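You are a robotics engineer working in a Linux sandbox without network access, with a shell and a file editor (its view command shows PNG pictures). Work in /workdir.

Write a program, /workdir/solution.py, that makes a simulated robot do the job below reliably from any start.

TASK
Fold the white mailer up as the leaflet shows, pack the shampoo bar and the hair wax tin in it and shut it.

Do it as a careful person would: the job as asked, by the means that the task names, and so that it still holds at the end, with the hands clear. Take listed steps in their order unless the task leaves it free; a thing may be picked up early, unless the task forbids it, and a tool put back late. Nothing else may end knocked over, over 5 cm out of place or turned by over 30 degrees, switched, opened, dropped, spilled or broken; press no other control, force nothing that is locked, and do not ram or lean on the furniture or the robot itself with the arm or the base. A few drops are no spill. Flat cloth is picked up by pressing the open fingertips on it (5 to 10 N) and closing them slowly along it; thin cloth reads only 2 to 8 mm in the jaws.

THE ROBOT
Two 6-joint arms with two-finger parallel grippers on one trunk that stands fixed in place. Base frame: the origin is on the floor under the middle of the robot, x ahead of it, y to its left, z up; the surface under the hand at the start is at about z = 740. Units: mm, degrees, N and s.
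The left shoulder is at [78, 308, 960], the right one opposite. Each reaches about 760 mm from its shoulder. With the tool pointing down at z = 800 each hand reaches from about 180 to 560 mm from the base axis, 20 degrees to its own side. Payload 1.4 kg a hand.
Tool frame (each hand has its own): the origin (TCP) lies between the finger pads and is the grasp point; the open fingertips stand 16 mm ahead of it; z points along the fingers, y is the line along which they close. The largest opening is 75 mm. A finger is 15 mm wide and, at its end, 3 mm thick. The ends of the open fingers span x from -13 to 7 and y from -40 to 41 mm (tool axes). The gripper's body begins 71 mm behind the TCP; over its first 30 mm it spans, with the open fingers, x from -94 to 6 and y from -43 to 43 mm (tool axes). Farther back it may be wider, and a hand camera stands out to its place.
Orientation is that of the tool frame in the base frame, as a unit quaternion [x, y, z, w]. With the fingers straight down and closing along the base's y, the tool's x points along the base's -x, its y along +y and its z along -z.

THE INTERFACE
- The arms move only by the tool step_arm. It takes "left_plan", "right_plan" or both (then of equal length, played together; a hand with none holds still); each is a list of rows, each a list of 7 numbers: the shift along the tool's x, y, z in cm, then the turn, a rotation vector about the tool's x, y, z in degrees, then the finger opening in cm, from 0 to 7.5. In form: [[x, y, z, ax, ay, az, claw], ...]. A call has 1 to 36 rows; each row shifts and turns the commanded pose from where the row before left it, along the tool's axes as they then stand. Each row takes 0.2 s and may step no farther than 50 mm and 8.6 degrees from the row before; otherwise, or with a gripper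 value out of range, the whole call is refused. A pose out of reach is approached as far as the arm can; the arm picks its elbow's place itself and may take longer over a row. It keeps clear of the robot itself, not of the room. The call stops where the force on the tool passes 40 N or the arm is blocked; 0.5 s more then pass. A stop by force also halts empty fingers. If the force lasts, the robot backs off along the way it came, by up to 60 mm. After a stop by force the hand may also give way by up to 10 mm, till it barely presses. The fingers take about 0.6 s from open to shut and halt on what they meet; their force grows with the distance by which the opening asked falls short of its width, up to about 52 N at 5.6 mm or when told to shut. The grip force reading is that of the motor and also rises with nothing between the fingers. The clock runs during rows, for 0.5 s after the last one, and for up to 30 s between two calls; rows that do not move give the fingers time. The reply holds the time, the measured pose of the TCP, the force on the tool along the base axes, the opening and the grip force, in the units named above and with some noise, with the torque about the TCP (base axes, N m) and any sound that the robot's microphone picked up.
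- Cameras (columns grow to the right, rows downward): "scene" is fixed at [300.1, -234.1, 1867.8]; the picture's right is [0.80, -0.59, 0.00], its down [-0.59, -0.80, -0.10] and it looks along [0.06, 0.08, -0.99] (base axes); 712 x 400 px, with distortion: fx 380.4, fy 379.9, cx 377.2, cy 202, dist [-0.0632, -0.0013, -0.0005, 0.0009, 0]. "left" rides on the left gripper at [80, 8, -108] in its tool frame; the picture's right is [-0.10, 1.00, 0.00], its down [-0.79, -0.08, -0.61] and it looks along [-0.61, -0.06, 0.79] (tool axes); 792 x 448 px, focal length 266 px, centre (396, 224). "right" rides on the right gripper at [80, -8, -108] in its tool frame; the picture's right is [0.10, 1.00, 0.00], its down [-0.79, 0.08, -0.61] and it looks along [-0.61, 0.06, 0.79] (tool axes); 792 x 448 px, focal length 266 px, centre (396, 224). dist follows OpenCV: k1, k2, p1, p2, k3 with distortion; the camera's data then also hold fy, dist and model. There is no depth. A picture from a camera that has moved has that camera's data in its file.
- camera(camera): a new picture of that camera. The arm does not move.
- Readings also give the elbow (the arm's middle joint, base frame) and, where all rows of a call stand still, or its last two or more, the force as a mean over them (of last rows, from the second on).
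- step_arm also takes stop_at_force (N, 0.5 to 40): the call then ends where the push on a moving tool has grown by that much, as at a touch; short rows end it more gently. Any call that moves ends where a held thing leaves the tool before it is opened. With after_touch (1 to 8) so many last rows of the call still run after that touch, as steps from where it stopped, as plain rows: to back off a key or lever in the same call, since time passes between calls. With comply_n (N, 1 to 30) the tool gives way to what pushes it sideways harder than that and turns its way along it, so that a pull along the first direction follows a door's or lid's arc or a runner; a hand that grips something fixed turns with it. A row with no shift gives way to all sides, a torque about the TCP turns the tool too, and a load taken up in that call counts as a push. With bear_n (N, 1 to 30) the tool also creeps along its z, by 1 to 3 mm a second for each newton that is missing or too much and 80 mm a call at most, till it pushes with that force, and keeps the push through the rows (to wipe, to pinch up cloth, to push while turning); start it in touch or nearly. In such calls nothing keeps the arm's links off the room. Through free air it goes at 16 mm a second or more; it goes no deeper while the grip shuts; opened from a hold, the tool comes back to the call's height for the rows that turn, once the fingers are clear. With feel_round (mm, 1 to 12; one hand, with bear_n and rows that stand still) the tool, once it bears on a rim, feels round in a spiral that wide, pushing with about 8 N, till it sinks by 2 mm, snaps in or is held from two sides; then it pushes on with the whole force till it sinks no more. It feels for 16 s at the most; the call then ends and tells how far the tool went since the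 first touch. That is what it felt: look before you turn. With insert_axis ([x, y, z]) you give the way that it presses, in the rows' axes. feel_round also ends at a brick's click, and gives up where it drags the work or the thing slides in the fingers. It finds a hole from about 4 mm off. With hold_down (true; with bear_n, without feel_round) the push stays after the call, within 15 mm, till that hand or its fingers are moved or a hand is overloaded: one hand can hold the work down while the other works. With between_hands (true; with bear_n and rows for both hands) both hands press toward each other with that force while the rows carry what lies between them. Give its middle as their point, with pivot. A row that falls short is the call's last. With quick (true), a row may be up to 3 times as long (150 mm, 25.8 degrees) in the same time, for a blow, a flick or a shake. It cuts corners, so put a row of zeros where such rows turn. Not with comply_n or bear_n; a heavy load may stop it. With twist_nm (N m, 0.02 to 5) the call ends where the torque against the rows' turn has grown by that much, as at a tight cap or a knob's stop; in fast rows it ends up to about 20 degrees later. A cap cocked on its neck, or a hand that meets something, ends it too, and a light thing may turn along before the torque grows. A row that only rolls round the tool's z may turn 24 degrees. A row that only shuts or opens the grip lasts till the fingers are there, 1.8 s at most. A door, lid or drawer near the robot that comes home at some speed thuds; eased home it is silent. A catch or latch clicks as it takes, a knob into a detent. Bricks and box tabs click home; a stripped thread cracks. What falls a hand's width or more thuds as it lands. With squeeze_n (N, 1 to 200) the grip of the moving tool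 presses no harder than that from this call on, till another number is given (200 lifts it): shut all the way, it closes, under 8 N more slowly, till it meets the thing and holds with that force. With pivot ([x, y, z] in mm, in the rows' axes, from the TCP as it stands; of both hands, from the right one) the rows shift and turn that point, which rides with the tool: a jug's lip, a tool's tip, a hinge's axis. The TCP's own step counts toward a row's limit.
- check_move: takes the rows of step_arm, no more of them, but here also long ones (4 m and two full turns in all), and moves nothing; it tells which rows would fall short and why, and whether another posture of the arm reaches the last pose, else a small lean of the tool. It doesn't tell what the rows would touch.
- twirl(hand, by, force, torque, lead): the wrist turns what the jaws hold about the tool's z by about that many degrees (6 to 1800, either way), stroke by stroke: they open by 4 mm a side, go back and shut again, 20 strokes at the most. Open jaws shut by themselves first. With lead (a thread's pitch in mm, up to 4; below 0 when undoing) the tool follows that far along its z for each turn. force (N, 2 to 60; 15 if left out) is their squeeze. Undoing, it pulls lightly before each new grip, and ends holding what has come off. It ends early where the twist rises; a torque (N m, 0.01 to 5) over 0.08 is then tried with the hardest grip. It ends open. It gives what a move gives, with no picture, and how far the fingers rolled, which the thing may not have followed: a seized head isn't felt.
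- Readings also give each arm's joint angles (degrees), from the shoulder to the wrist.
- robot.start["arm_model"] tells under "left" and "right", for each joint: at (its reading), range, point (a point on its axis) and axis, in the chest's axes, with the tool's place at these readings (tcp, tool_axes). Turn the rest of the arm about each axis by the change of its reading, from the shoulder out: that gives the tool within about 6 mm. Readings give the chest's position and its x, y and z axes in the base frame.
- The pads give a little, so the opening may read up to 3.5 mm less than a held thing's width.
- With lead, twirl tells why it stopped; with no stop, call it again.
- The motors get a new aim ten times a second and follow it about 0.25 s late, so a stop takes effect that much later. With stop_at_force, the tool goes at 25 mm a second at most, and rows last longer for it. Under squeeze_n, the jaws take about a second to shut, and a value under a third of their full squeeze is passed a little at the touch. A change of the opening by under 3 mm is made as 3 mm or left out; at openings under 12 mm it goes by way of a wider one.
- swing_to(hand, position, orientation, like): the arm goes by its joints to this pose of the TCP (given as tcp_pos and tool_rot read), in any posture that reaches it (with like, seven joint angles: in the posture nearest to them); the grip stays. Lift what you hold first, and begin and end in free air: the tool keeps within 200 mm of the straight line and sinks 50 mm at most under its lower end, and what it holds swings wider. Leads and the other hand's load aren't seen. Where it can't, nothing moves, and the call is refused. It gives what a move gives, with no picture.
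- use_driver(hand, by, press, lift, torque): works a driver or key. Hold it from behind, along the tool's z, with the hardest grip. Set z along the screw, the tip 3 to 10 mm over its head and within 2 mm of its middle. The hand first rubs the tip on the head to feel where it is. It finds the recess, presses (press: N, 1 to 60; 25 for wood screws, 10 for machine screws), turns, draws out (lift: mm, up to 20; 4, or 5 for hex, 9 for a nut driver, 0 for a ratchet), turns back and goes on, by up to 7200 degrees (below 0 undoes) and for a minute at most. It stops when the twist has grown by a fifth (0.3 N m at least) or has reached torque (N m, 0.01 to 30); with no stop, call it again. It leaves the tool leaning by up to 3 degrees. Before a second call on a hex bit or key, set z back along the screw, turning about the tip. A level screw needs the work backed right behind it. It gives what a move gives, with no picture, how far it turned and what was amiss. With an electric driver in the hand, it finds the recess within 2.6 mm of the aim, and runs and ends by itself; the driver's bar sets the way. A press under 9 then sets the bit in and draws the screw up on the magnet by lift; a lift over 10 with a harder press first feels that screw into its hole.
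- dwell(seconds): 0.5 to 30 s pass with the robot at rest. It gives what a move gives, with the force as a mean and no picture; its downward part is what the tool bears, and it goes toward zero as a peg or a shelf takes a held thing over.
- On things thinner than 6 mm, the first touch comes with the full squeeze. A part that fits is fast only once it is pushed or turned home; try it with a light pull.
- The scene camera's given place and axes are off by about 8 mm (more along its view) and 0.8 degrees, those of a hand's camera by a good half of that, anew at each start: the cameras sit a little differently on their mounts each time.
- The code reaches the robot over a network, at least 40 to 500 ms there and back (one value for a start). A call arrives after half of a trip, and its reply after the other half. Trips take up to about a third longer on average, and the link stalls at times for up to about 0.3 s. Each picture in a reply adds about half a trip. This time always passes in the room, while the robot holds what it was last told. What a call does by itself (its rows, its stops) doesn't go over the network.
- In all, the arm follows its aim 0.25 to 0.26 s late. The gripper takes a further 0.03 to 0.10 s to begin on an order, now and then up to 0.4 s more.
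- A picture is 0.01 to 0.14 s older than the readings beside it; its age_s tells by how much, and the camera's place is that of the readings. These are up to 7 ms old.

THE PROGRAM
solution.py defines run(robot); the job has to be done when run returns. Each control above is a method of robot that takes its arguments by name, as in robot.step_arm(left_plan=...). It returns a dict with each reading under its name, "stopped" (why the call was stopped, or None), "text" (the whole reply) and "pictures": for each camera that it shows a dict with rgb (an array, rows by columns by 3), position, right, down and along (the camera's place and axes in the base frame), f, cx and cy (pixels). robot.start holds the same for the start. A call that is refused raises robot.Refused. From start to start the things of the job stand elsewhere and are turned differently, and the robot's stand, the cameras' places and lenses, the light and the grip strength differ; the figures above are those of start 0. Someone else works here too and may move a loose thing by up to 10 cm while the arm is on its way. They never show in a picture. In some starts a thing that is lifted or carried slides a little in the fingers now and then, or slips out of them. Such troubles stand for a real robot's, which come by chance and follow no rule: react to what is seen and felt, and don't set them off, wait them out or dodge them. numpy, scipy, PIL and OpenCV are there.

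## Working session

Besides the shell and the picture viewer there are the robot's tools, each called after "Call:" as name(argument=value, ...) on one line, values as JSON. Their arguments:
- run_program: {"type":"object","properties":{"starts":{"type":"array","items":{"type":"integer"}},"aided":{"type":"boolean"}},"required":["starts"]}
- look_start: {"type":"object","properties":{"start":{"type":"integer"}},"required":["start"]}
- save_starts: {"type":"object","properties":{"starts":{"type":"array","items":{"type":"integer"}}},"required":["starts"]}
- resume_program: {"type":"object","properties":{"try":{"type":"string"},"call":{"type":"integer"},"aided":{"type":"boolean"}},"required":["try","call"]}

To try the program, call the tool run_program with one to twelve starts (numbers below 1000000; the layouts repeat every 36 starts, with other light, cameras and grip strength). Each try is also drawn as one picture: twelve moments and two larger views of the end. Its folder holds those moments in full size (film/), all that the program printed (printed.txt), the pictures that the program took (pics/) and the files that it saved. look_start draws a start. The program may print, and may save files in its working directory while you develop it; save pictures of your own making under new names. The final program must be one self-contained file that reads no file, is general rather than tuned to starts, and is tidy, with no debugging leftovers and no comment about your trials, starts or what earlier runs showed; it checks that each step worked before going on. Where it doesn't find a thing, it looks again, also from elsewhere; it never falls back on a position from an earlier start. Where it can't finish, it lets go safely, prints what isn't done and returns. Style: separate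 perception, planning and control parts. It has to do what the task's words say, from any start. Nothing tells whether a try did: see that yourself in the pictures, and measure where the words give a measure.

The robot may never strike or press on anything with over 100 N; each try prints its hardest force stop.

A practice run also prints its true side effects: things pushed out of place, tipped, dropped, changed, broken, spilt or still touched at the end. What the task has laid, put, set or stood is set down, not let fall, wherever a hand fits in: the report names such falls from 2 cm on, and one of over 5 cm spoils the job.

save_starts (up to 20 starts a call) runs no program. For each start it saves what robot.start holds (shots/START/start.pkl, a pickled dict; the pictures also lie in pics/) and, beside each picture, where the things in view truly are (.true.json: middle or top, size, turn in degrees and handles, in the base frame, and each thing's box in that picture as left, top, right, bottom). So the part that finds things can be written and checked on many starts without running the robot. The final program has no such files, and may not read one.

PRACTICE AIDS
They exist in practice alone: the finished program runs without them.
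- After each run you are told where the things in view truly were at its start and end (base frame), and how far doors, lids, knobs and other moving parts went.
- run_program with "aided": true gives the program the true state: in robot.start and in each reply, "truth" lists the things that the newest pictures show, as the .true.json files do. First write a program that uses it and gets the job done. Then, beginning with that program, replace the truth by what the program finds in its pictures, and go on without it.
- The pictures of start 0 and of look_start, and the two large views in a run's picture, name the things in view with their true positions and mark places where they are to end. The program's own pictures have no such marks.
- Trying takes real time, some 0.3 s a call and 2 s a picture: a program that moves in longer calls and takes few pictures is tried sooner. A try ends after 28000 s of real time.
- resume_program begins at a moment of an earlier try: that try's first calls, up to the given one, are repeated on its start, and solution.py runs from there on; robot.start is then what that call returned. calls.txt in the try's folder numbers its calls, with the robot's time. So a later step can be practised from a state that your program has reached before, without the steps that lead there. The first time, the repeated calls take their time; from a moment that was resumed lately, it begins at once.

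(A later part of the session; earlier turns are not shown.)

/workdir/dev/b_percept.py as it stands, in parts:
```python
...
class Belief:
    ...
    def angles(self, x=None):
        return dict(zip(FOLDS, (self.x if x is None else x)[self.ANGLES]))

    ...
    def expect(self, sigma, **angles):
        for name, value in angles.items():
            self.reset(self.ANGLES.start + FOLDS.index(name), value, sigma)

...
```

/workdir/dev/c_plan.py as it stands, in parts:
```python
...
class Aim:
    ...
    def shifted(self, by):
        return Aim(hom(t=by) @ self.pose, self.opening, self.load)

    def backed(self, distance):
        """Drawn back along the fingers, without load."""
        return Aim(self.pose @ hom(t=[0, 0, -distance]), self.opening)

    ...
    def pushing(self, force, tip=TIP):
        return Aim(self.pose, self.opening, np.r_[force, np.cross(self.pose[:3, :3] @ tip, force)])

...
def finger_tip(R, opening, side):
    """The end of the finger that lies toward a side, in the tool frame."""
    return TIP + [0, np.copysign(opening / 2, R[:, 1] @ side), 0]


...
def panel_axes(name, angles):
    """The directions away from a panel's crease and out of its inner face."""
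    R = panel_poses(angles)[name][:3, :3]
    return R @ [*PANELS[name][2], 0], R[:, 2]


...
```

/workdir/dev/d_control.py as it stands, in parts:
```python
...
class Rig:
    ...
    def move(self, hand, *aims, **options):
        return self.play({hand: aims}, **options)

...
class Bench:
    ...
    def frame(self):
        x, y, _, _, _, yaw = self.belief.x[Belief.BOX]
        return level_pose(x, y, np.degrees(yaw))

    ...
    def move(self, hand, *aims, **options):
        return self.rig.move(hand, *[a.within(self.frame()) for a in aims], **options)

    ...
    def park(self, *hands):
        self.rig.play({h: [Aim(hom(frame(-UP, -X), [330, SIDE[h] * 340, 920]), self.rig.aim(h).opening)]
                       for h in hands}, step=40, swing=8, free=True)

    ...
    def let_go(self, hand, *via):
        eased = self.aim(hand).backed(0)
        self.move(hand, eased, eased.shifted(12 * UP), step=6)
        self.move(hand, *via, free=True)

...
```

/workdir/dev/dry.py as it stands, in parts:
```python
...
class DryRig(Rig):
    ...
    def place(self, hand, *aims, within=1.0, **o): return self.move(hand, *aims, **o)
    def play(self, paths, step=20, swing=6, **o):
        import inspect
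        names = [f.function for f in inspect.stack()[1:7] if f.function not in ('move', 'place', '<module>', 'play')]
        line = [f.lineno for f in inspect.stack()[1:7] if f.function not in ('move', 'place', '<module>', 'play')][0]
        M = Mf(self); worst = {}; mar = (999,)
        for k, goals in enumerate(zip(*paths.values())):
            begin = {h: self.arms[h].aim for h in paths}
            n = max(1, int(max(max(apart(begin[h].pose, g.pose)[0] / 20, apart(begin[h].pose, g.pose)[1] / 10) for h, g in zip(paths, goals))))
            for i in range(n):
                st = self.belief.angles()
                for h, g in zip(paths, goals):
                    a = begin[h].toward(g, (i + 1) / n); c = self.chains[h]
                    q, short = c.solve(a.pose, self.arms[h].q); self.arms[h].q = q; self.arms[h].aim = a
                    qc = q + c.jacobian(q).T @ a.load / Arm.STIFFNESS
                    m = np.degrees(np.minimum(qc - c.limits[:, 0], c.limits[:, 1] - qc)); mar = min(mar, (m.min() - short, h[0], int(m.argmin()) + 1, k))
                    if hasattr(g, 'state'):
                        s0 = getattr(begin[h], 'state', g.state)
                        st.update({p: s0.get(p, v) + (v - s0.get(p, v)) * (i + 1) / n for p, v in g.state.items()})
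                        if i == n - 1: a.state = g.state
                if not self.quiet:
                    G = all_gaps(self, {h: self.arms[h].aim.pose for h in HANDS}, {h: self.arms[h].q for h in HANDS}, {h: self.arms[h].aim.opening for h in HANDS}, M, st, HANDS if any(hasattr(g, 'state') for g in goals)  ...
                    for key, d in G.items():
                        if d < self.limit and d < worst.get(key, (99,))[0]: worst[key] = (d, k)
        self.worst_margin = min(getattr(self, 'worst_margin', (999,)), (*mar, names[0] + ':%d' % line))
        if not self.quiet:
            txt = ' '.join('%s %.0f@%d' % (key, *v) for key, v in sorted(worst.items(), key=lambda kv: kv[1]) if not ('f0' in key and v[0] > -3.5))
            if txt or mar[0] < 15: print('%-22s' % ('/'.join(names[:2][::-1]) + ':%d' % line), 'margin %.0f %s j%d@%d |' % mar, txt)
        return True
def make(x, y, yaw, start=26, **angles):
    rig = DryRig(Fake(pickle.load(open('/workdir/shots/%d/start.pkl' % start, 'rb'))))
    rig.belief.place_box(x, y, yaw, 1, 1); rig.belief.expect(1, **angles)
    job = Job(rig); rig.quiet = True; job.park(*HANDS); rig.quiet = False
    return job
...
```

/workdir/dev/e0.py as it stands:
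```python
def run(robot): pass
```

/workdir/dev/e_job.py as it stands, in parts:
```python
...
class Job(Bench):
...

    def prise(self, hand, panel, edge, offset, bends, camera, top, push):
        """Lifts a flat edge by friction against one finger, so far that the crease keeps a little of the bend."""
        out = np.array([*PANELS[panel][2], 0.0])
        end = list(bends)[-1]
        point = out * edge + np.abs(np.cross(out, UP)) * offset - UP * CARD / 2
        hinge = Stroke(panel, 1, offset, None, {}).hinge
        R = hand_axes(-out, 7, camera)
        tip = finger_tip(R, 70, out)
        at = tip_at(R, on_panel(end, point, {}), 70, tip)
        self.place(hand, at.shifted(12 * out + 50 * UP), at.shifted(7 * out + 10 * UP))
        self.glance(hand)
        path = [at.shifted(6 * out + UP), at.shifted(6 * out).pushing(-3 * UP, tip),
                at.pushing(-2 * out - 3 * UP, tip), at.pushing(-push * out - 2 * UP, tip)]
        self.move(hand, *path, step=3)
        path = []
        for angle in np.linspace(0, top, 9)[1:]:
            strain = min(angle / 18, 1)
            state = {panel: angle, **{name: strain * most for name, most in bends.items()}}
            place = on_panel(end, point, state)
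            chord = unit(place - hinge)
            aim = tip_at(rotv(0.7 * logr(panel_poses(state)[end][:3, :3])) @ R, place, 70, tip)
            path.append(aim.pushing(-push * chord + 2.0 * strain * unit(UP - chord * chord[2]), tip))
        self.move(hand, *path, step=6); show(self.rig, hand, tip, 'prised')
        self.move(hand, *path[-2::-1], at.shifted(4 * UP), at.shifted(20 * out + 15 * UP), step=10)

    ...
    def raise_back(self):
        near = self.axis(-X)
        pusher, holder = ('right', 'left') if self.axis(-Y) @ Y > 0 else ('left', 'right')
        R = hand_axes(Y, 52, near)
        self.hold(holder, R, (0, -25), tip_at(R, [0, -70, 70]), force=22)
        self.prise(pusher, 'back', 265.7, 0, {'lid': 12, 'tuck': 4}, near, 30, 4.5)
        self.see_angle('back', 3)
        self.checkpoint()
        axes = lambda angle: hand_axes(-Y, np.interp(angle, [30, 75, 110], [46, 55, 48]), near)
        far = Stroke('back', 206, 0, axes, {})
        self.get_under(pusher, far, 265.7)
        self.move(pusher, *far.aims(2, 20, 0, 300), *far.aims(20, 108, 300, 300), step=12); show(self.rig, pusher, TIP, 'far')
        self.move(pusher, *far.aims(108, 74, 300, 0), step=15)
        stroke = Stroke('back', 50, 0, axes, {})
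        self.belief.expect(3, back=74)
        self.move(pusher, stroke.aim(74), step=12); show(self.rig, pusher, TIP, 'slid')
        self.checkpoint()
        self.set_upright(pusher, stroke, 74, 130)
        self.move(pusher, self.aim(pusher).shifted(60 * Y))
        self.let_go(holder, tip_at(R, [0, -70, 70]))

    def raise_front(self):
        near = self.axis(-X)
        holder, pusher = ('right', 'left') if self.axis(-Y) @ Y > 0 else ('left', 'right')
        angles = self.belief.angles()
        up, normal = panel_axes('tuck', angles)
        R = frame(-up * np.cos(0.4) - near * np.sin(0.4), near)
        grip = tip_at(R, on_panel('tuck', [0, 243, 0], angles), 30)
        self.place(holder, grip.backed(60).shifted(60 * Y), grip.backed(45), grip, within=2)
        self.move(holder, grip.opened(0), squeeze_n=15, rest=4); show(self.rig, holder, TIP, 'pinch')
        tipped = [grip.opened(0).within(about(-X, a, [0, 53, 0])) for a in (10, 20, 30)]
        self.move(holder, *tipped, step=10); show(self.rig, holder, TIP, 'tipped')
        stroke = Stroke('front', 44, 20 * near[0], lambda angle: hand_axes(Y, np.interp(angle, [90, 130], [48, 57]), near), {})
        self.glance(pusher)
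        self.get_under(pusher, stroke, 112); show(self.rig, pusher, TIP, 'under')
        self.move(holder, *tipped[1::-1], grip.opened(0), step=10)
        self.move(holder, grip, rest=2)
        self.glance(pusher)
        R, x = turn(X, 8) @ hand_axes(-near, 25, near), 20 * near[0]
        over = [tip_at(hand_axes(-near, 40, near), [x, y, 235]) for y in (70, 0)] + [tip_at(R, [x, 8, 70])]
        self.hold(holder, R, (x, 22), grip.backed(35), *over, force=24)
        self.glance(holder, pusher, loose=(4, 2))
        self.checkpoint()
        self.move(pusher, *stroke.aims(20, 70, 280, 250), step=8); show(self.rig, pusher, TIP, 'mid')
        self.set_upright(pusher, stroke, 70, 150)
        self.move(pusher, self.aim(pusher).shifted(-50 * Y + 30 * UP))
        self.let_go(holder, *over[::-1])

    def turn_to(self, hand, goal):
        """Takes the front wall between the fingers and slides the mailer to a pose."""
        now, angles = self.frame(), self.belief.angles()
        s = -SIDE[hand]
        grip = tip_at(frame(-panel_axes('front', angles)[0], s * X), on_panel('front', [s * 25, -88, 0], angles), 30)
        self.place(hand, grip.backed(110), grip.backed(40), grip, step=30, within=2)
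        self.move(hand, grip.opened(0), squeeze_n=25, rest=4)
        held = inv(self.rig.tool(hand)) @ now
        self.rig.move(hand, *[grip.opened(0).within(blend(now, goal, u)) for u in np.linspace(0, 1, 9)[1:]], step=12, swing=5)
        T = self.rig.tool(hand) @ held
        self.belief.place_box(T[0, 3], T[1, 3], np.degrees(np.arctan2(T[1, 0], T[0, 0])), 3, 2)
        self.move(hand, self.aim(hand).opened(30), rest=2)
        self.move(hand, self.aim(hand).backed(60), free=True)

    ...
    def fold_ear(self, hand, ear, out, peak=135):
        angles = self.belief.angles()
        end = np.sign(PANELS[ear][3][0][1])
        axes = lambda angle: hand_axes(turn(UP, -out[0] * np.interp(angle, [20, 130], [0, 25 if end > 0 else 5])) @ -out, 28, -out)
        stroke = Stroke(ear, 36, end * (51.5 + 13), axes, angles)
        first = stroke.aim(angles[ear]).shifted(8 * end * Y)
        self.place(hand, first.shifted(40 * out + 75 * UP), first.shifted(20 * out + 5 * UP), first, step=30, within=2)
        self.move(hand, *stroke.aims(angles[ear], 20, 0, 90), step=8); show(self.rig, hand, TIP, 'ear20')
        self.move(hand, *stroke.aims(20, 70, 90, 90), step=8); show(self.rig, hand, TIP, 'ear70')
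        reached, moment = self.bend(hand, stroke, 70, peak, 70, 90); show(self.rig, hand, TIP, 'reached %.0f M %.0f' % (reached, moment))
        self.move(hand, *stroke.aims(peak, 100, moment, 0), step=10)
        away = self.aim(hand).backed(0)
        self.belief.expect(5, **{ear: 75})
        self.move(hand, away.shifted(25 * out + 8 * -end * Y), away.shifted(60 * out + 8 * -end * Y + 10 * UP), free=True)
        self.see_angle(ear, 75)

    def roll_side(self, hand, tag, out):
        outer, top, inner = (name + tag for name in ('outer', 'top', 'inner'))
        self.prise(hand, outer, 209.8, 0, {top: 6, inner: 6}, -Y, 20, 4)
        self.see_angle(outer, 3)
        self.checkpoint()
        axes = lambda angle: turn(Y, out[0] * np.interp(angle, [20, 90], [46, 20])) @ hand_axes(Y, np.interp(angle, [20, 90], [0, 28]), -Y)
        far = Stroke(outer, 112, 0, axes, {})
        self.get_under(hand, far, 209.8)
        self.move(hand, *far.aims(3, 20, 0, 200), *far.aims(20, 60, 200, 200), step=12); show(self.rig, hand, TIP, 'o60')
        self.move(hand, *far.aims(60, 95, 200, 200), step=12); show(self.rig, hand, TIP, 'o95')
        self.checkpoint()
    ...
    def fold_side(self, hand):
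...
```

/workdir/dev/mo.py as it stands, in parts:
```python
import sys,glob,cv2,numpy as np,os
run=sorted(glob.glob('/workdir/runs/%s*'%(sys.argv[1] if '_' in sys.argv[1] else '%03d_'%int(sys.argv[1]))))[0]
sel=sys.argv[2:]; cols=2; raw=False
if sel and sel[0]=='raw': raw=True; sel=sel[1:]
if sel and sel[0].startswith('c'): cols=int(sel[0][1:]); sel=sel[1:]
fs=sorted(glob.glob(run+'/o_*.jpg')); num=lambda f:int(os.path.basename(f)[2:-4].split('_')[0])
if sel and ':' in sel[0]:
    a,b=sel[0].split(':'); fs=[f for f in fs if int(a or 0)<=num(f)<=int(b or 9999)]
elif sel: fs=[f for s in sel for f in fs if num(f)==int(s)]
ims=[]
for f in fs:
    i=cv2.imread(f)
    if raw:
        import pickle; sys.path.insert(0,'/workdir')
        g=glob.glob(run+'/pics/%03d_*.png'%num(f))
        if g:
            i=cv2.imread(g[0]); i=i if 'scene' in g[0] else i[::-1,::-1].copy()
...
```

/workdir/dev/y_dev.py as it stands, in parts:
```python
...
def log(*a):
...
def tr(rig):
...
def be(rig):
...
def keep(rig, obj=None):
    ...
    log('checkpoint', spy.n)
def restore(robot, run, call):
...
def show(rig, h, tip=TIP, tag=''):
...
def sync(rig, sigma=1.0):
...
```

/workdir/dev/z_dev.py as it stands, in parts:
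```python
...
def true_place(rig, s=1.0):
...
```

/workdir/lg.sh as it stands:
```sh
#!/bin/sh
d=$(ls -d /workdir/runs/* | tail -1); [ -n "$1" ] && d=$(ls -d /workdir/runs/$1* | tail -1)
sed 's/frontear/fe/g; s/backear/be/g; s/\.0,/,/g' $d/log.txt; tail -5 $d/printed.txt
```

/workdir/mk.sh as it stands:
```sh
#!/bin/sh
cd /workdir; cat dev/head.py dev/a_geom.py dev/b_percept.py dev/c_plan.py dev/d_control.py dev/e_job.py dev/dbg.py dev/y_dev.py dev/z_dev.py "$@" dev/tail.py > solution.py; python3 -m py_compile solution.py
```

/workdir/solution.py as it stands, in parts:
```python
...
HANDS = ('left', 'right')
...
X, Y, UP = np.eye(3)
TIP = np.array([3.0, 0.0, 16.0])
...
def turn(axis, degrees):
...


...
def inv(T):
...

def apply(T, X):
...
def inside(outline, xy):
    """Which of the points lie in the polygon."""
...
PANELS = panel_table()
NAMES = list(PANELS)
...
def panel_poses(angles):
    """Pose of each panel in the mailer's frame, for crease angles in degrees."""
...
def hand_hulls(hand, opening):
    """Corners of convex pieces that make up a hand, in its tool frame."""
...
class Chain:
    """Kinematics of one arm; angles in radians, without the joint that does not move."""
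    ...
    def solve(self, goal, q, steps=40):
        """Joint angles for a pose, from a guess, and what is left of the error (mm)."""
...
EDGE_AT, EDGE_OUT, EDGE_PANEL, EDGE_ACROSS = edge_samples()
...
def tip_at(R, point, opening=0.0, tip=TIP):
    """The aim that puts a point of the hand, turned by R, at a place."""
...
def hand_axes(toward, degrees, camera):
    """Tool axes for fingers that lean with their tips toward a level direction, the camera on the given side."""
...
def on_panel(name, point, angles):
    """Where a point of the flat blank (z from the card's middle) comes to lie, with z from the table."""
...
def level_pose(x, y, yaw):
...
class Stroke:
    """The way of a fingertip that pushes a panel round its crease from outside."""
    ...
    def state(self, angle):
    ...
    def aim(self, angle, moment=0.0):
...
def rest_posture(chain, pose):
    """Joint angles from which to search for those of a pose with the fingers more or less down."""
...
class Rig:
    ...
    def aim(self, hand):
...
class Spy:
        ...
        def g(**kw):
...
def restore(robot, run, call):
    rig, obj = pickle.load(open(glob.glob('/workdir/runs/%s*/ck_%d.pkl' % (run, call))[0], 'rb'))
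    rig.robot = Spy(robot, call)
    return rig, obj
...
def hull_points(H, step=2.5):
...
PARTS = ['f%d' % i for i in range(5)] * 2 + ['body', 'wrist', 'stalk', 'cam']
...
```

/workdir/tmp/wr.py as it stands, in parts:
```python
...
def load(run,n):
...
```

```bash
cd /workdir; cat > dev/srch.py <<'E'
"""Fast clearance and joint margin of poses, for choosing orientations."""
import sys, pickle, itertools; sys.path.insert(0, '/workdir')
import solution as S
from solution import *
START = pickle.load(open('/workdir/shots/26/start.pkl', 'rb'))
CH = {h: Chain(START, h) for h in HANDS}
_P = {n: (lambda g: g[inside(PANELS[n][3], g)])(np.mgrid[-214:215:7., -113:267:7.].reshape(2, -1).T) for n in NAMES}
_P = {n: np.vstack([np.c_[g, np.zeros(len(g))], EDGE_AT[EDGE_PANEL == i]]) for i, (n, g) in enumerate(_P.items())}
LAB = np.concatenate([[i] * len(_P[n]) for i, n in enumerate(NAMES)])
def cloud(angles):
    PP = panel_poses(angles); return np.vstack([apply(PP[n], _P[n]) for n in NAMES]) + [0, 0, 1.5]
_E = {}
def planes(h, w):
    k = (h, round(w / 2))
    if k not in _E:
        H = hand_hulls(h, w)
        _E[k] = ([np.unique(np.round(ConvexHull(p).equations, 4), axis=0) for p in H], np.vstack([hull_points(p, 9)[0] for p in H]), np.vstack(H[10:]))
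    return _E[k]
def dist(h, T, w, P):
    Yp = apply(inv(T), P); D = np.array([(Yp @ E[:, :3].T + E[:, 3]).max(1) for E in planes(h, w)[0]])
    return D.min(0), D.argmin(0)
def seg(P, a, b):
    d = b - a; u = np.clip((P - a) @ d / (d @ d), 0, 1)
    return np.linalg.norm(P - a - u[:, None] * d, axis=1)
def ik(h, T, q=None):
    c = CH[h]; best = None
    for q0 in ([q] if q is not None else []) + [rest_posture(c, T)]:
        q1, short = c.solve(T, q0, 60)
        m = np.degrees(np.minimum(q1 - c.limits[:, 0], c.limits[:, 1] - q1))
        if best is None or m.min() - short > best[1]: best = (q1, m.min() - short, int(m.argmin()) + 1)
        if short < 1: break
    return best
def judge(h, aim, P, M, q=None, touch=None, tip=TIP, near=22, other=None):
    """Returns {what: gap}, q. touch: panels that the finger's end may touch."""
    T, w = aim.pose, aim.opening; out = {}
    q, m, j = ik(h, M @ T, q); out['j%d' % j] = m - 5
    if m < -5: return out, q
    t = apply(T, tip); r = np.linalg.norm(P - t, axis=1); k = r < 260
    own = np.isin(LAB, [NAMES.index(n) for n in touch or []])
    k &= ~(own & (r < near))
    d, part = dist(h, T, w, P[k]); d = d - 1.5 + 7 * own[k] * (part < 10)
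    i = d.argmin(); out['%s-%s' % (PARTS[part[i]], NAMES[LAB[k][i]])] = d[i]
    rods = [(apply(inv(M), a), apply(inv(M), b), r) for a, b, r in CH[h].rods(q)]
    out['rod-box'] = min((seg(P, a, b) - r).min() for a, b, r in rods)
    C = apply(T, planes(h, w)[1]); far = np.linalg.norm(C - t, axis=1) > 45
    out['table'] = min(C[far, 2].min(), min(min(a[2], b[2]) - r for a, b, r in rods))
    B = apply(M, C); bm = lambda B: np.linalg.norm(np.maximum(0, np.c_[B[:, 0] - 175, 795 - B[:, 2], B[:, 2] - 925]), axis=1).min()
    out['beam'] = min([bm(B)] + [bm(apply(M, a + np.linspace(0, 1, 8)[:, None] * (b - a))) - r for a, b, r in rods]) - 5
    if other:
        oh, oa, orods = other
        out['hands'] = dist(oh, oa.pose, oa.opening, C)[0].min() - 8
        OC = apply(oa.pose, planes(oh, oa.opening)[1])
        out['rods'] = min([(seg(C, a, b) - r).min() for a, b, r in orods] + [(seg(OC, a, b) - r).min() for a, b, r in rods] + [(seg(a + np.linspace(0, 1, 8)[:, None] * (b - a), c, d) - r - r2).min() for a, b, r in rods for c, d, r2 in orods]) - 8
    return out, q
def fixed(h, aim, M):
    q = ik(h, M @ aim.pose)[0]
    return h, aim, [(apply(inv(M), a), apply(inv(M), b), r) for a, b, r in CH[h].rods(q)]
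def az(a): return np.array([np.cos(np.radians(a)), np.sin(np.radians(a)), 0])
def orient(shank, lean, roll):
    """shank: azimuth to which the body leans; roll 0 = camera down, 180 = camera up."""
    return hand_axes(-az(shank), lean, az(shank)) @ turn(UP, roll)
def worst(outs):
    return min(((v, k, i) for i, o in enumerate(outs) for k, v in o.items()))
E
cat > tmp/s1.py <<'E'
exec(open('/workdir/dev/srch.py').read())
M = level_pose(410,0,-90)
hold = fixed('left', tip_at(turn(Y,-17)@hand_axes(Y,28,-Y), [-28,0,3]), M)
for ear,end,base in (('backearR',1,dict(back=86,lid=6,front=85,frontearR=-8)),('frontearR',-1,dict(back=86,lid=6,front=85,backearR=75))):
  for e in (-8,60,135):
    st = Stroke(ear,36,end*(51.5+13),None,base); P = cloud(st.state(e)); p = on_panel(ear, st.point, st.state(e)); res=[]
    for sh,ln,rl in itertools.product((-45,-30,-15,0,15,30),(25,35,45,55),range(-180,180,30)):
        o,q = judge('right', tip_at(orient(sh,ln,rl),p), P, M, touch=[ear], other=hold)
        res.append((worst([o])[:2],sh,ln,rl))
    res.sort(reverse=True); print(ear,e, ' '.join('(%d,%d,%d):%.0f %s'%(*r[1:],*r[0]) for r in res[:12]))
E
time python3 tmp/s1.py
```

```text
backearR -8 (-30,45,120):8 table (-15,45,120):8 table (-30,55,90):8 f0-outerR (-45,45,90):8 f0-outerR (-15,45,90):8 f0-backearR (0,55,90):8 f0-outerR (15,45,120):8 f0-backearR (15,45,90):8 f0-outerR (15,45,60):8 f0-outerR (15,55,90):8 f0-outerR (-45,55,90):8 f0-outerR (0,45,90):7 f0-outerR
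backearR 60 (0,55,90):11 f0-outerR (30,35,-180):10 f0-outerR (-45,45,90):10 f0-backearR (-15,55,90):10 f0-outerR (-30,35,120):10 f0-outerR (-30,55,90):10 f0-outerR (-30,45,120):10 f0-outerR (-30,45,90):10 f0-outerR (-45,55,90):9 f0-outerR (-15,45,120):9 f0-outerR (15,55,90):9 body-wingR (0,45,120):9 f0-outerR
backearR 135 (-30,45,-30):8 f0-floor (-30,35,-30):7 body-wingR (-30,45,120):6 body-innerR (-45,55,90):6 body-frontearR (-30,35,-60):6 body-front (-30,55,-30):5 cam-innerR (-15,55,-30):5 cam-innerR (-45,35,-60):4 body-front (-15,45,-30):2 body-wingR (-45,35,-30):1 hands (-45,45,-30):0 body-frontearR (-30,55,90):0 body-wingR
frontearR -8 (-15,55,60):9 f0-frontearR (-45,35,-60):9 f0-frontearR (-45,45,90):9 f0-outerR (-30,55,60):9 f0-frontearR (-30,45,120):8 table (15,45,90):8 f0-frontearR (0,55,90):8 f0-outerR (-15,45,120):8 f0-frontearR (-30,55,90):8 f0-outerR (-45,45,-30):8 f0-outerR (-15,45,90):8 f0-outerR (-30,45,90):8 f0-outerR
frontearR 60 (0,55,90):11 f0-outerR (-45,35,90):11 f0-outerR (0,35,150):11 f0-outerR (-45,55,90):11 f0-outerR (-45,25,90):11 f0-outerR (0,35,120):11 f0-outerR (15,35,150):10 f0-outerR (-30,25,90):10 body-wingR (-30,25,120):10 f0-outerR (-30,35,90):10 f0-outerR (-15,55,90):10 f0-outerR (-45,45,90):10 f0-outerR
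frontearR 135 (-30,55,90):7 f0-front (0,45,0):7 f1-frontearR (-30,45,90):5 body-wingR (-15,45,120):5 f3-innerR (15,35,0):5 f1-frontearR (15,45,0):5 f1-backearR (-15,45,0):4 f2-front (0,35,0):4 f1-frontearR (-15,35,120):4 f1-backearR (-15,35,0):4 f1-frontearR (-15,55,30):3 body-wingR (-15,25,0):2 f1-frontearR
real	0m16.721s
user	0m16.755s
sys	0m0.052s
```

```bash
cd /workdir; python3 - <<'E'
s=open('dev/e_job.py').read()
s=s.replace("def prise(self, hand, panel, edge, offset, bends, camera, top, push):","def prise(self, hand, panel, edge, offset, bends, R, top, push):")
s=s.replace("        R = hand_axes(-out, 7, camera)\n","")
s=s.replace("{'lid': 12, 'tuck': 4}, near, 30, 4.5)","{'lid': 12, 'tuck': 4}, hand_axes(-Y, 7, near), 30, 4.5)")
s=s.replace("self.prise(hand, outer, 209.8, 0, {top: 6, inner: 6}, -Y, 20, 4)","self.prise(hand, outer, 209.8, -25, {top: 6, inner: 6}, turn(Y, 14 * out[0]) @ hand_axes(Y, 12, -Y), 20, 4)")
s=s.replace("""        axes = lambda angle: hand_axes(turn(UP, -out[0] * np.interp(angle, [20, 130], [0, 25 if end > 0 else 5])) @ -out, 28, -out)
""","""        axes = lambda angle: turn(UP, -out[0] * np.interp(angle, [20, 130], [8, 42 if end > 0 else 30])) @ hand_axes(-out, 53, -Y)
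""")
s=s.replace("""        grip = tip_at(frame(-panel_axes('front', angles)[0], s * X), on_panel('front', [s * 25, -88, 0], angles), 30)
        self.place(hand, grip.backed(110), grip.backed(40), grip, step=30, within=2)
""","""        grip = tip_at(turn(X, 90 - angles['front']) @ hand_axes(-s * X, 25, s * X), on_panel('front', [s * 20, -90, 0], angles), 30)
        self.place(hand, grip.backed(45), grip, step=30, within=2)
""")
s=s.replace("self.let_go(holder, *over[::-1])","self.let_go(holder, over[-1])")
open('dev/e_job.py','w').write(s)
E
./mk.sh dev/e0.py; cat > tmp/d2.py <<'E'
exec(open('/workdir/dev/dry.py').read())
job = make(395,-31,-175,back=83,lid=6,front=85,backearL=-8,backearR=-8,frontearL=-8,frontearR=-8)
job.rig.robot.last={'text':''}
job.move('right', *[tip_at(hand_axes(-X, 40, X), [20, y, 235]) for y in (110, 70, 0)], tip_at(hand_axes(-X, 25, X), [20, 8, 70]))
job.turn_to('right', level_pose(410,0,-90)); job.park('right')
job.fold_side('right')
job.belief.expect(1, outerR=90,topR=90,innerR=90,backearR=90,frontearR=90); job.park(*HANDS); job.fold_side('left')
E
time python3 tmp/d2.py
```

```text
Traceback (most recent call last):
  File "/workdir/tmp/d2.py", line 4, in <module>
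    job.move('right', *[tip_at(hand_axes(-X, 40, X), [20, y, 235]) for y in (110, 70, 0)], tip_at(hand_axes(-X, 25, X), [20, 8, 70]))
    ~~~~~~~~^^^^^^^^^^^^^^^^^^^^^^^^^^^^^^^^^^^^^^^^^^^^^^^^^^^^^^^^^^^^^^^^^^^^^^^^^^^^^^^^^^^^^^^^^^^^^^^^^^^^^^^^^^^^^^^^^^^^^^^^^
  File "/workdir/solution.py", line 902, in move
    return self.rig.move(hand, *[a.within(self.frame()) for a in aims], **options)
           ~~~~~~~~~~~~~^^^^^^^^^^^^^^^^^^^^^^^^^^^^^^^^^^^^^^^^^^^^^^^^^^^^^^^^^^
  File "/workdir/solution.py", line 861, in move
    return self.play({hand: aims}, **options)
           ~~~~~~~~~^^^^^^^^^^^^^^^^^^^^^^^^^
  File "<string>", line 51, in play
IndexError: list index out of range

real	0m0.666s
user	0m0.687s
sys	0m0.084s
```

```bash
cd /workdir; python3 - <<'E'
s=open('dev/dry.py').read()
s=s.replace("if f.function not in ('move', 'place', '<module>', 'play')]\n        line","if f.function not in ('move', 'place', 'play')]\n        line").replace("if f.function not in ('move', 'place', '<module>', 'play')][0]","if f.function not in ('move', 'place', 'play')][0]")
open('dev/dry.py','w').write(s)
E
time python3 tmp/d2.py
```

```text
<module>/turn_to:1060  margin 60 r j3@6 | r:stalk-wingR -9@4 r:stalk-lid -7@6 r:f0-front -4@0 r:stalk-tuck -4@7 r:cam-wingR 2@3
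roll_side/prise:980    margin 55 r j4@7 | r:body-wingR 5@5
roll_side/prise:981    margin 54 r j3@8 | r:body-wingR 5@1
fold_side/roll_side:1110 margin 63 r j3@1 | r:f1-frontearR -2@1 r:f1-outerR 1@1 r:f1-topR 1@1
fold_side/roll_side:1110 margin 62 r j3@1 | r:f1-frontearR -5@1 r:f1-outerR 1@0 r:f1-topR 1@0
fold_side/roll_side:1114 margin 61 r j3@0 | r:f1-frontearR -4@0 r:f1-backearR 6@0
fold_side/hold:914     margin 28 r j4@0 | r:body-outerR 4@2 r:body-topR 4@2 r:body-innerR 6@2
fold_side/hold:915     margin 53 r j3@1 | r:body-topR -5@0 r:body-outerR -5@0 r:body-innerR -4@0 r:body-frontearR -3@0
fold_side/fold_ear:1077 margin 36 l j5@3 | r:body-topR -5@0 r:body-outerR -5@0 r:body-innerR -4@0 r:body-frontearR -3@0
fold_side/fold_ear:1078 margin 36 l j5@0 | r:body-topR -5@0 r:body-outerR -5@0 r:body-innerR -4@0 r:body-frontearR -3@0
fold_ear/bend:924      margin 41 l j3@7 | r:body-topR -5@0 r:body-outerR -5@0 r:body-innerR -4@0 r:body-frontearR -3@0
fold_side/fold_ear:1080 margin 41 l j3@0 | r:body-topR -5@0 r:body-outerR -5@0 r:body-innerR -4@0 r:body-frontearR -3@0
fold_side/fold_ear:1077 margin 37 l j5@3 | r:body-topR -5@0 r:body-outerR -5@0 r:body-innerR -4@0 r:body-frontearR -3@0
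fold_side/fold_ear:1078 margin 38 l j5@0 | r:body-topR -5@0 r:body-outerR -5@0 r:body-innerR -4@0 r:body-frontearR -3@0
fold_ear/bend:924      margin 36 l j3@8 | r:body-topR -5@0 r:body-outerR -5@0 r:body-innerR -4@0 r:body-frontearR -3@0
fold_side/fold_ear:1080 margin 37 l j3@0 | r:body-topR -5@0 r:body-outerR -5@0 r:body-innerR -4@0 r:body-frontearR -3@0
roll_side/prise:980    margin 55 l j4@7 | l:body-wingL 5@5
roll_side/prise:981    margin 54 l j3@8 | l:body-wingL 5@1
fold_side/roll_side:1094 margin 41 l j5@2 | r:body-topR -5@0 r:body-outerR -5@0 r:body-innerR -4@0 r:body-frontearR -3@0
fold_side/roll_side:1095 margin 55 l j3@3 | r:body-topR -5@0 r:body-outerR -5@0 r:body-innerR -4@0 r:body-frontearR -3@0
fold_side/roll_side:1110 margin 58 l j3@0 | r:body-topR -5@0 r:body-outerR -5@0 r:body-innerR -4@0 r:body-frontearR -3@0
fold_side/roll_side:1110 margin 64 l j4@1 | r:body-topR -5@0 r:body-outerR -5@0 r:body-innerR -4@0 r:body-frontearR -3@0
fold_side/roll_side:1110 margin 65 l j3@1 | r:body-topR -5@0 r:body-outerR -5@0 r:body-innerR -4@0 r:body-frontearR -3@0
fold_side/roll_side:1110 margin 63 l j3@1 | r:body-topR -5@0 r:body-outerR -5@0 r:body-innerR -4@0 r:body-frontearR -3@0 l:f1-frontearL -2@1 l:f1-outerL 1@1 l:f1-topL 1@1
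fold_side/roll_side:1110 margin 62 l j3@1 | r:body-topR -5@0 l:f1-frontearL -5@1 r:body-outerR -5@0 r:body-innerR -4@0 r:body-frontearR -3@0 l:f1-outerL 1@0 l:f1-topL 1@0
fold_side/roll_side:1114 margin 61 l j3@0 | l:f1-frontearL -4@0 l:f1-backearL 6@0
fold_side/let_go:919   margin 57 r j3@0 | r:body-topR -5@0 r:body-outerR -5@0 r:body-innerR -4@0 r:body-frontearR -3@0
real	0m38.077s
user	0m38.097s
sys	0m0.160s
```

```bash
cd /workdir; cat > dev/e7.py <<'E'
def run(robot):
    rig, _ = restore(robot, '038', 135)
    job = Job(rig); sync(rig); true_place(rig)
    job.move('right', *[tip_at(hand_axes(-X, 40, X), [20, y, 235]) for y in (110, 70, 0)], tip_at(hand_axes(-X, 25, X), [20, 8, 70]), step=30)
    job.turn_to('right', level_pose(410, 0, -90)); log(be(rig), tr(rig)); job.park('right')
    job.see_angle('front', 85); keep(rig)
    job.fold_side('right')
    job.park(*HANDS); job.see_angle('front', 85)
    keep(rig)
E
./mk.sh dev/e7.py
```

```text
(no output)
```

Call:
resume_program(try="038_start26", call=135, aided=true)

```text
start 26: the program ran to its end; ended at 348 s after 77 calls; force stops 0; side effects: none; picture: runs/039_start26/film.png
truly, at the start (base frame, mm): white mailer middle [343.0, -45.0, 741.0], turned -167.0 degrees; shampoo bar middle [443.0, 338.0, 750.0], turned 104.0 degrees; white mailer inside top [344.0, -49.0, 743.0], turned -167.0 degrees; hair wax tin middle [366.0, -389.0, 749.0], turned 51.0 degrees; white mailer front wall middle [325.0, 35.0, 741.0], turned to 0.0 degrees (shut 90.0, open 0.0); white mailer left front ear middle [425.0, 56.0, 741.0], turned to -0.0 degrees (shut 90.0, open 0.0); white mailer right front ear middle [225.0, 12.0, 741.0], turned to -0.0 degrees (shut 90.0, open 0.0);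 white mailer lid middle [378.0, -203.0, 741.0], turned to -0.0 degrees (shut 90.0, open 0.0); white mailer right lid wing middle [286.0, -224.0, 741.0], turned to 0.0 degrees (shut 90.0, open 0.0); white mailer tuck flap middle [395.0, -278.0, 741.0], turned to -0.0 degrees (shut 90.0, open 0.0); white mailer back wall middle [361.0, -125.0, 741.0], turned to -0.0 degrees (shut 90.0, open 0.0); white mailer right back ear middle [260.0, -146.0, 741.0], turned to 0.0 degrees (shut 90.0, open 0.0); white mailer left outer wall middle [454.0, -20.0, 741.0], turned to -0.0 degrees (shut 90.0, open 0.0); white mailer right outer wall middle [232.0, -69.0, 741.0], turned to -0.0 degrees (shut 90.0, open 0.0); white mailer left lid wing middle [470.0, -183.0, 741.0], turned to 0.0 degrees (shut 90.0, open 0.0); white mailer left wall top middle [487.0, -13.0, 741.0], turned to -0.0 degrees (shut 90.0, open 0.0)
truly, at the end (base frame, mm): white mailer middle [414.0, -2.0, 741.0], turned -91.0 degrees; shampoo bar middle [443.0, 338.0, 750.0], turned 104.0 degrees; white mailer inside top [418.0, -2.0, 743.0], turned -91.0 degrees; hair wax tin middle [366.0, -389.0, 749.0], turned 51.0 degrees; white mailer right inner wall middle [411.0, -183.0, 742.0], turned to -0.5 degrees (shut 90.0, open 0.0); white mailer left inner wall middle [416.0, 179.0, 742.0], turned to -0.0 degrees (shut 90.0, open 0.0); white mailer right wall top middle [412.0, -150.0, 742.0], turned to -0.5 degrees (shut 90.0, open 0.0); white mailer left wall top middle [416.0, 146.0, 742.0], turned to 0.0 degrees (shut 90.0, open 0.0); white mailer left front ear middle [353.0, 101.0, 769.0], turned to -8.9 degrees (shut 90.0, open 0.0); white mailer right front ear middle [374.0, -89.0, 775.0], turned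 to 69.6 degrees (shut 90.0, open 0.0); white mailer right lid wing middle [483.0, -97.0, 851.0], turned to -0.0 degrees (shut 90.0, open 0.0); white mailer right outer wall middle [412.0, -116.0, 742.0], turned to 0.5 degrees (shut 90.0, open 0.0); white mailer left lid wing middle [485.0, 91.0, 851.0], turned to -0.0 degrees (shut 90.0, open 0.0); white mailer left outer wall middle [415.0, 112.0, 742.0], turned to 0.4 degrees (shut 90.0, open 0.0); white mailer right back ear middle [450.0, -91.0, 774.0], turned to 67.5 degrees (shut 90.0, open 0.0); white mailer left back ear middle [476.0, 100.0, 769.0], turned to -8.0 degrees (shut 90.0, open 0.0)
truly, parts that move: white mailer front wall turns from 90 (shut) to 0 (open) degrees: 0 at the start, 0 to 145.4 on the way, 75.6 at the end; white mailer left front ear turns from 90 (shut) to 0 (open) degrees: -0 at the start, -24.1 to -0 on the way, -8.9 at the end; white mailer right front ear turns from 90 (shut) to 0 (open) degrees: -0 at the start, -24.1 to 135.4 on the way, 69.6 at the end; white mailer lid turns from 90 (shut) to 0 (open) degrees: -0 at the start, -0 to 6.8 on the way, 6.8 at the end; white mailer right lid wing turns from 90 (shut) to 0 (open) degrees: 0 at the start, 0 to 0 on the way, -0 at the end; white mailer tuck flap turns from 90 (shut) to 0 (open) degrees: -0 at the start, -1.3 to 0.9 on the way, 0.1 at the end; white mailer back wall turns from 90 (shut) to 0 (open) degrees: -0 at the start, -0 to 90.4 on the way, 77.1 at the end; white mailer right back ear turns from 90 (shut) to 0 (open) degrees: 0 at the start, -8 to 132.5 on the way, 67.5 at the end
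```

```bash
cd /workdir; ./lg.sh
```

```text
B[413.1 0.3 741.5 yaw -90.0 tilt 0.1] front=85 back=82 lid=7 beR=-8 feR=-9 beL=-8 feL=-9 T[412, -1, 741, -91, 0] front=84 feR=-9 lid=7 back=81 beR=-8 feL=-9
  see 146 front 85.0 T[412, -1, 741, -91, 0] feR=-9 feL=-9 beR=-8 beL=-8
checkpoint 146
  glance 152 T[412, -1, 741, -91, 0] front=84 back=81 feL=-9 beL=-8 lid=7 feR=-9 beR=-8
checkpoint 152
155 t=267 ear20 r tip [111.6  39.7  16.8] aim [114.9  44.1  15.8] F [ 1.2  5.1 -2.8] w0.0 T[412, -1, 741, -91, 0] beR=30 front=84 back=82 feL=-9 beL=-8 feR=-9
156 t=269 ear70 r tip [91.6 16.5 20.6] aim [95.1 21.1 19.4] F [ 1.3  4.  -1.4] w0.0 T[412, -1, 741, -91, 0] beR=74 front=84 feR=-9 back=82 feL=-9 beL=-8
157 t=271 reached 138 M 70 r tip [55.8 28.8 21.2] aim [56.7 26.2 18.6] F [ 3.4 -1.3 -1. ] w0.0 T[412, -1, 741, -91, 0] beR=132 front=84 back=77 feL=-9 feR=-9 beL=-8
  see 162 beR 67.5 T[412, -1, 741, -91, 0] front=84 beR=68 back=77 feR=-9 feL=-9 beL=-8 lid=7
167 t=283 ear20 r tip [118.7 -32.8  12.7] aim [114.9 -43.5  15.5] F [2.  1.1 0.4] w0.0 T[412, -1, 741, -91, 0] feR=32 front=76 back=77 beR=68 feL=-9 beL=-8 lid=7
168 t=286 ear70 r tip [ 91.6 -17.7  21.7] aim [ 95.1 -20.4  18.1] F [ 1.8  0.2 -0.7] w0.0 T[412, -1, 741, -91, 0] feR=72 beR=68 front=74 back=77 feL=-9 beL=-8 lid=7
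169 t=288 reached 140 M 70 r tip [ 53.7 -27.3  19.8] aim [ 56.7 -25.6  17.5] F [ 1.3  2.8 -1.1] w0.0 T[412, -1, 741, -91, 0] feR=135 front=74 beR=68 back=77 feL=-9 beL=-8 lid=7
  see 174 feR 69.6 T[412, -1, 741, -91, 0] front=74 feR=70 back=77 beR=68 feL=-9 beL=-8 lid=7
checkpoint 174
  glance 177 T[412, -1, 741, -91, 0] front=74 back=77 feL=-9 beL=-8 feR=70 beR=68 lid=7
179 t=302 prised r tip [173.2 -18.3  54.8] aim [197.3 -25.   55.2] F [ 4.5 -5.4  0.7] w70.3 T[412, -1, 741, -91, 0] front=74 feR=70 back=77 beR=68 feL=-9 beL=-8 lid=7
  see 183 outerR 0.6 T[413, -1, 741, -91, 0] front=74 back=77 feL=-9 beL=-8 feR=70 lid=7 beR=68
checkpoint 183
189 t=319 o60 r tip [134.2   1.6 103.4] aim [141.8   0.   97. ] F [ 0.7  6.7 -0.6] w0.0 T[413, -1, 741, -91, 0] front=74 back=77 feL=-9 beL=-8 beR=68 feR=70
190 t=322 o95 r tip [ 67.3  -1.1 115.7] aim [ 76.4   0.  113.3] F [ 2.1 -1.7 -1.2] w0.0 T[413, -1, 741, -91, 0] front=74 back=77 feL=-9 beL=-8 feR=70 beR=68 lid=7
checkpoint 190
191 t=324 roll 45 r tip [42.2 -9.3 93.3] aim [ 52.3   0.  100. ] F [-1.7  2.9  0.3] w0.0 T[413, -1, 741, -91, 0] front=74 back=77 feR=70 feL=-9 lid=7 beL=-8 beR=68
  glance 192 T[413, -1, 741, -91, 0] front=74 back=77 feL=-9 feR=70 lid=7 beL=-8 beR=68
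193 t=326 roll 90 r tip [ 48.3 -16.   52.1] aim [36.4 -0.  69.4] F [ 6.2 -4.8  0.4] w49.0 T[413, -1, 741, -91, 0] feR=70 front=74 beR=68 back=77 feL=-9 beL=-8 lid=7
  glance 194 T[413, -1, 741, -91, 0] feR=70 front=74 beR=68 back=77 feL=-9 beL=-8 lid=7
195 t=328 roll 120 r tip [ 55.9 -10.6  35.6] aim [39.9 -0.  46.7] F [-0.2 -0.6  1.2] w46.4 T[413, -1, 741, -91, 0] feR=70 beR=68 front=74 back=77 feL=-9 beL=-8
  glance 196 T[413, -1, 741, -91, 0] feR=70 beR=68 front=74 back=77 feL=-9 beL=-8
197 t=330 roll 150 r tip [57.1 -0.7 27.6] aim [53.9  0.  29. ] F [ 0.5 -0.8  1.1] w32.3 T[413, -1, 741, -91, 0] feR=80 beR=68 front=75 back=77 feL=-9 beL=-8
  glance 198 T[413, -1, 741, -91, 0] feR=80 beR=68 front=75 back=77 feL=-9 beL=-8
199 t=332 roll 165 r tip [64.9 -0.2 23.1] aim [63.7  0.  23.4] F [-0.8 -0.9  1.8] w22.4 T[413, -1, 741, -91, 0] feR=83 beR=68 front=76 back=77 feL=-9 beL=-8
  glance 200 T[413, -1, 741, -91, 0] feR=83 beR=68 front=76 back=77 feL=-9 beL=-8
201 t=334 shut r tip [81.1 -0.5 16.9] aim [80.  0. 18.] F [-0.8  0.4  0.4] w2.3 T[413, -1, 741, -91, 0] feR=88 beR=68 front=76 back=77 feL=-9 beL=-8
h: 2.3
right_grasp_force: 23.0
right_joint angles: [37.5, 31.3, 0, 116.1, 6, 107.3, 32.2]
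right_elbow: [184.9, -204.1, 1186.1]
right joints allow a turn about the tool's z of: [80, -160.0]
chest position: [-0.3, 0.1, 959.9]
chest axes: [[1, 0, 0.0004], [0, 1, 0.0], [-0.0004, 0, 1.0]]
  see 206 innerR 90.0 T[413, -1, 741, -91, 0] front=76 feR=70 back=77 feL=-9 beL=-8 beR=68 lid=7
  see 212 front 85.0 T[414, -2, 741, -91, 0] feL=-9 feR=70 beR=68 beL=-8
checkpoint 212
```

```bash
cd /workdir; python3 dev/mo.py 39 152 177 192 196; sed -n '/^16[3-7] /p' runs/039*/texts.txt | cut -c1-200; ls runs/039*/film | head -20
```

```text
[152, 177, 192, 196]
163 step_arm {'right_plan': 10} 
164 step_arm {'right_plan': 2} 
165 step_arm {'right_plan': 2} 
166 step_arm {'right_plan': 2} 
167 step_arm {'right_plan': 5} 
00_145s.png
01_164s.png
02_174s.png
03_193s.png
04_218s.png
05_240s.png
06_247s.png
07_276s.png
08_292s.png
09_324s.png
10_338s.png
11_348s.png
```

View /workdir/tmp/a.png

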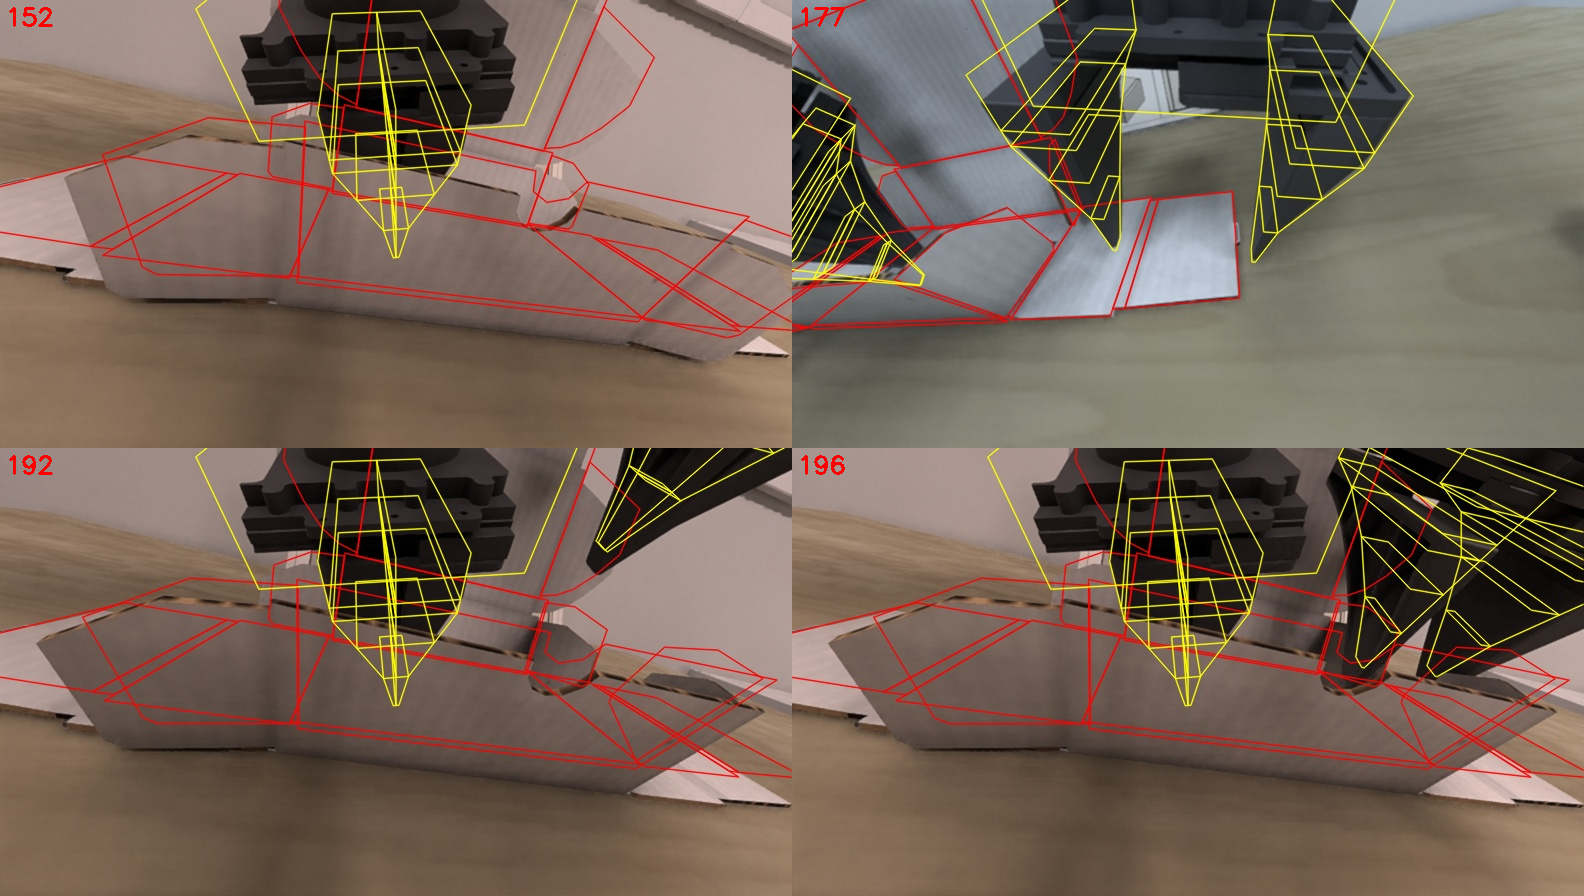

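```bash
cd /workdir; cat > dev/e8.py <<'E'
def run(robot):
    rig, _ = restore(robot, '039', 174)
    job = Job(rig); sync(rig); true_place(rig); hand='right'; out=X
    for lo, lf in ((14, 12), (7, 12), (7, 0)):
        R = turn(Y, lo) @ hand_axes(Y, lf, -Y)
        tip = finger_tip(R, 70, out)
        at = tip_at(R, [209.8, -30, 0], 70, tip)
        job.place(hand, at.shifted(40 * out + 60 * UP), at.shifted(7 * out + 10 * UP)); show(rig, hand, tip, 'above')
        for tag, a in (('z1', at.shifted(6 * out + UP)), ('down3', at.shifted(6 * out).pushing(-3 * UP, tip)), ('in2', at.pushing(-2 * out - 3 * UP, tip)), ('in4', at.pushing(-4 * out - 2 * UP, tip))):
            job.move(hand, a, step=3); show(rig, hand, tip, tag)
            if tag in ('down3', 'in4'): job.glance(hand)
        job.move(hand, at.shifted(4 * UP), at.shifted(20 * out + 15 * UP), step=10)
E
./mk.sh dev/e8.py
```

```text
(no output)
```

Call:
resume_program(try="039_start26", call=174, aided=true)

```text
start 26: the program ran to its end; ended at 328 s after 30 calls; force stops 0; side effects: order box is still touched; picture: runs/040_start26/film.png
truly, at the start (base frame, mm): white mailer middle [343.0, -45.0, 741.0], turned -167.0 degrees; shampoo bar middle [443.0, 338.0, 750.0], turned 104.0 degrees; white mailer inside top [344.0, -49.0, 743.0], turned -167.0 degrees; hair wax tin middle [366.0, -389.0, 749.0], turned 51.0 degrees; white mailer front wall middle [325.0, 35.0, 741.0], turned to 0.0 degrees (shut 90.0, open 0.0); white mailer left front ear middle [425.0, 56.0, 741.0], turned to -0.0 degrees (shut 90.0, open 0.0); white mailer right front ear middle [225.0, 12.0, 741.0], turned to -0.0 degrees (shut 90.0, open 0.0); white mailer lid middle [378.0, -203.0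, 741.0], turned to -0.0 degrees (shut 90.0, open 0.0); white mailer right lid wing middle [286.0, -224.0, 741.0], turned to 0.0 degrees (shut 90.0, open 0.0); white mailer tuck flap middle [395.0, -278.0, 741.0], turned to -0.0 degrees (shut 90.0, open 0.0); white mailer back wall middle [361.0, -125.0, 741.0], turned to -0.0 degrees (shut 90.0, open 0.0); white mailer right back ear middle [260.0, -146.0, 741.0], turned to 0.0 degrees (shut 90.0, open 0.0); white mailer left outer wall middle [454.0, -20.0, 741.0], turned to -0.0 degrees (shut 90.0, open 0.0); white mailer right outer wall middle [232.0, -69.0, 741.0], turned to -0.0 degrees (shut 90.0, open 0.0); white mailer left lid wing middle [470.0, -183.0, 741.0], turned to 0.0 degrees (shut 90.0, open 0.0); white mailer left wall top middle [487.0, -13.0, 741.0], turned to -0.0 degrees (shut 90.0, open 0.0)
truly, at the end (base frame, mm): white mailer middle [413.0, -1.0, 741.0], turned -91.0 degrees; shampoo bar middle [443.0, 338.0, 750.0], turned 104.0 degrees; white mailer inside top [417.0, -1.0, 743.0], turned -91.0 degrees; hair wax tin middle [366.0, -389.0, 749.0], turned 51.0 degrees; white mailer right inner wall middle [410.0, -182.0, 743.0], turned to 0.2 degrees (shut 90.0, open 0.0); white mailer front wall middle [353.0, 0.0, 771.0], turned to 74.3 degrees (shut 90.0, open 0.0); white mailer right wall top middle [411.0, -149.0, 742.0], turned to 0.4 degrees (shut 90.0, open 0.0); white mailer back wall middle [471.0, -2.0, 771.0], turned to 77.1 degrees (shut 90.0, open 0.0); white mailer left outer wall middle [414.0, 113.0, 742.0], turned to 0.4 degrees (shut 90.0, open 0.0); white mailer left front ear middle [351.0, 102.0, 769.0], turned to -8.9 degrees (shut 90.0, open 0.0); white mailer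 right outer wall middle [411.0, -115.0, 742.0], turned to 0.7 degrees (shut 90.0, open 0.0); white mailer left back ear middle [475.0, 100.0, 769.0], turned to -8.0 degrees (shut 90.0, open 0.0); white mailer right front ear middle [372.0, -88.0, 775.0], turned to 69.6 degrees (shut 90.0, open 0.0); white mailer left wall top middle [415.0, 147.0, 742.0], turned to 0.0 degrees (shut 90.0, open 0.0); white mailer right back ear middle [449.0, -90.0, 774.0], turned to 67.5 degrees (shut 90.0, open 0.0); white mailer lid middle [483.0, -2.0, 851.0], turned to 6.8 degrees (shut 90.0, open 0.0)
truly, parts that move: white mailer front wall turns from 90 (shut) to 0 (open) degrees: 0 at the start, 0 to 85 on the way, 74.3 at the end; white mailer left front ear turns from 90 (shut) to 0 (open) degrees: -0 at the start, -8.9 to -0 on the way, -8.9 at the end; white mailer right front ear turns from 90 (shut) to 0 (open) degrees: -0 at the start, -9.7 to 135.4 on the way, 69.6 at the end; white mailer lid turns from 90 (shut) to 0 (open) degrees: -0 at the start, -0 to 6.8 on the way, 6.8 at the end; white mailer right lid wing turns from 90 (shut) to 0 (open) degrees: 0 at the start, 0 to 0 on the way, -0 at the end; white mailer tuck flap turns from 90 (shut) to 0 (open) degrees: -0 at the start, -0 to 0.1 on the way, 0.1 at the end; white mailer back wall turns from 90 (shut) to 0 (open) degrees: -0 at the start, -0 to 82.4 on the way, 77.1 at the end; white mailer right back ear turns from 90 (shut) to 0 (open) degrees: 0 at the start, -8 to 132.5 on the way, 67.5 at the end
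```

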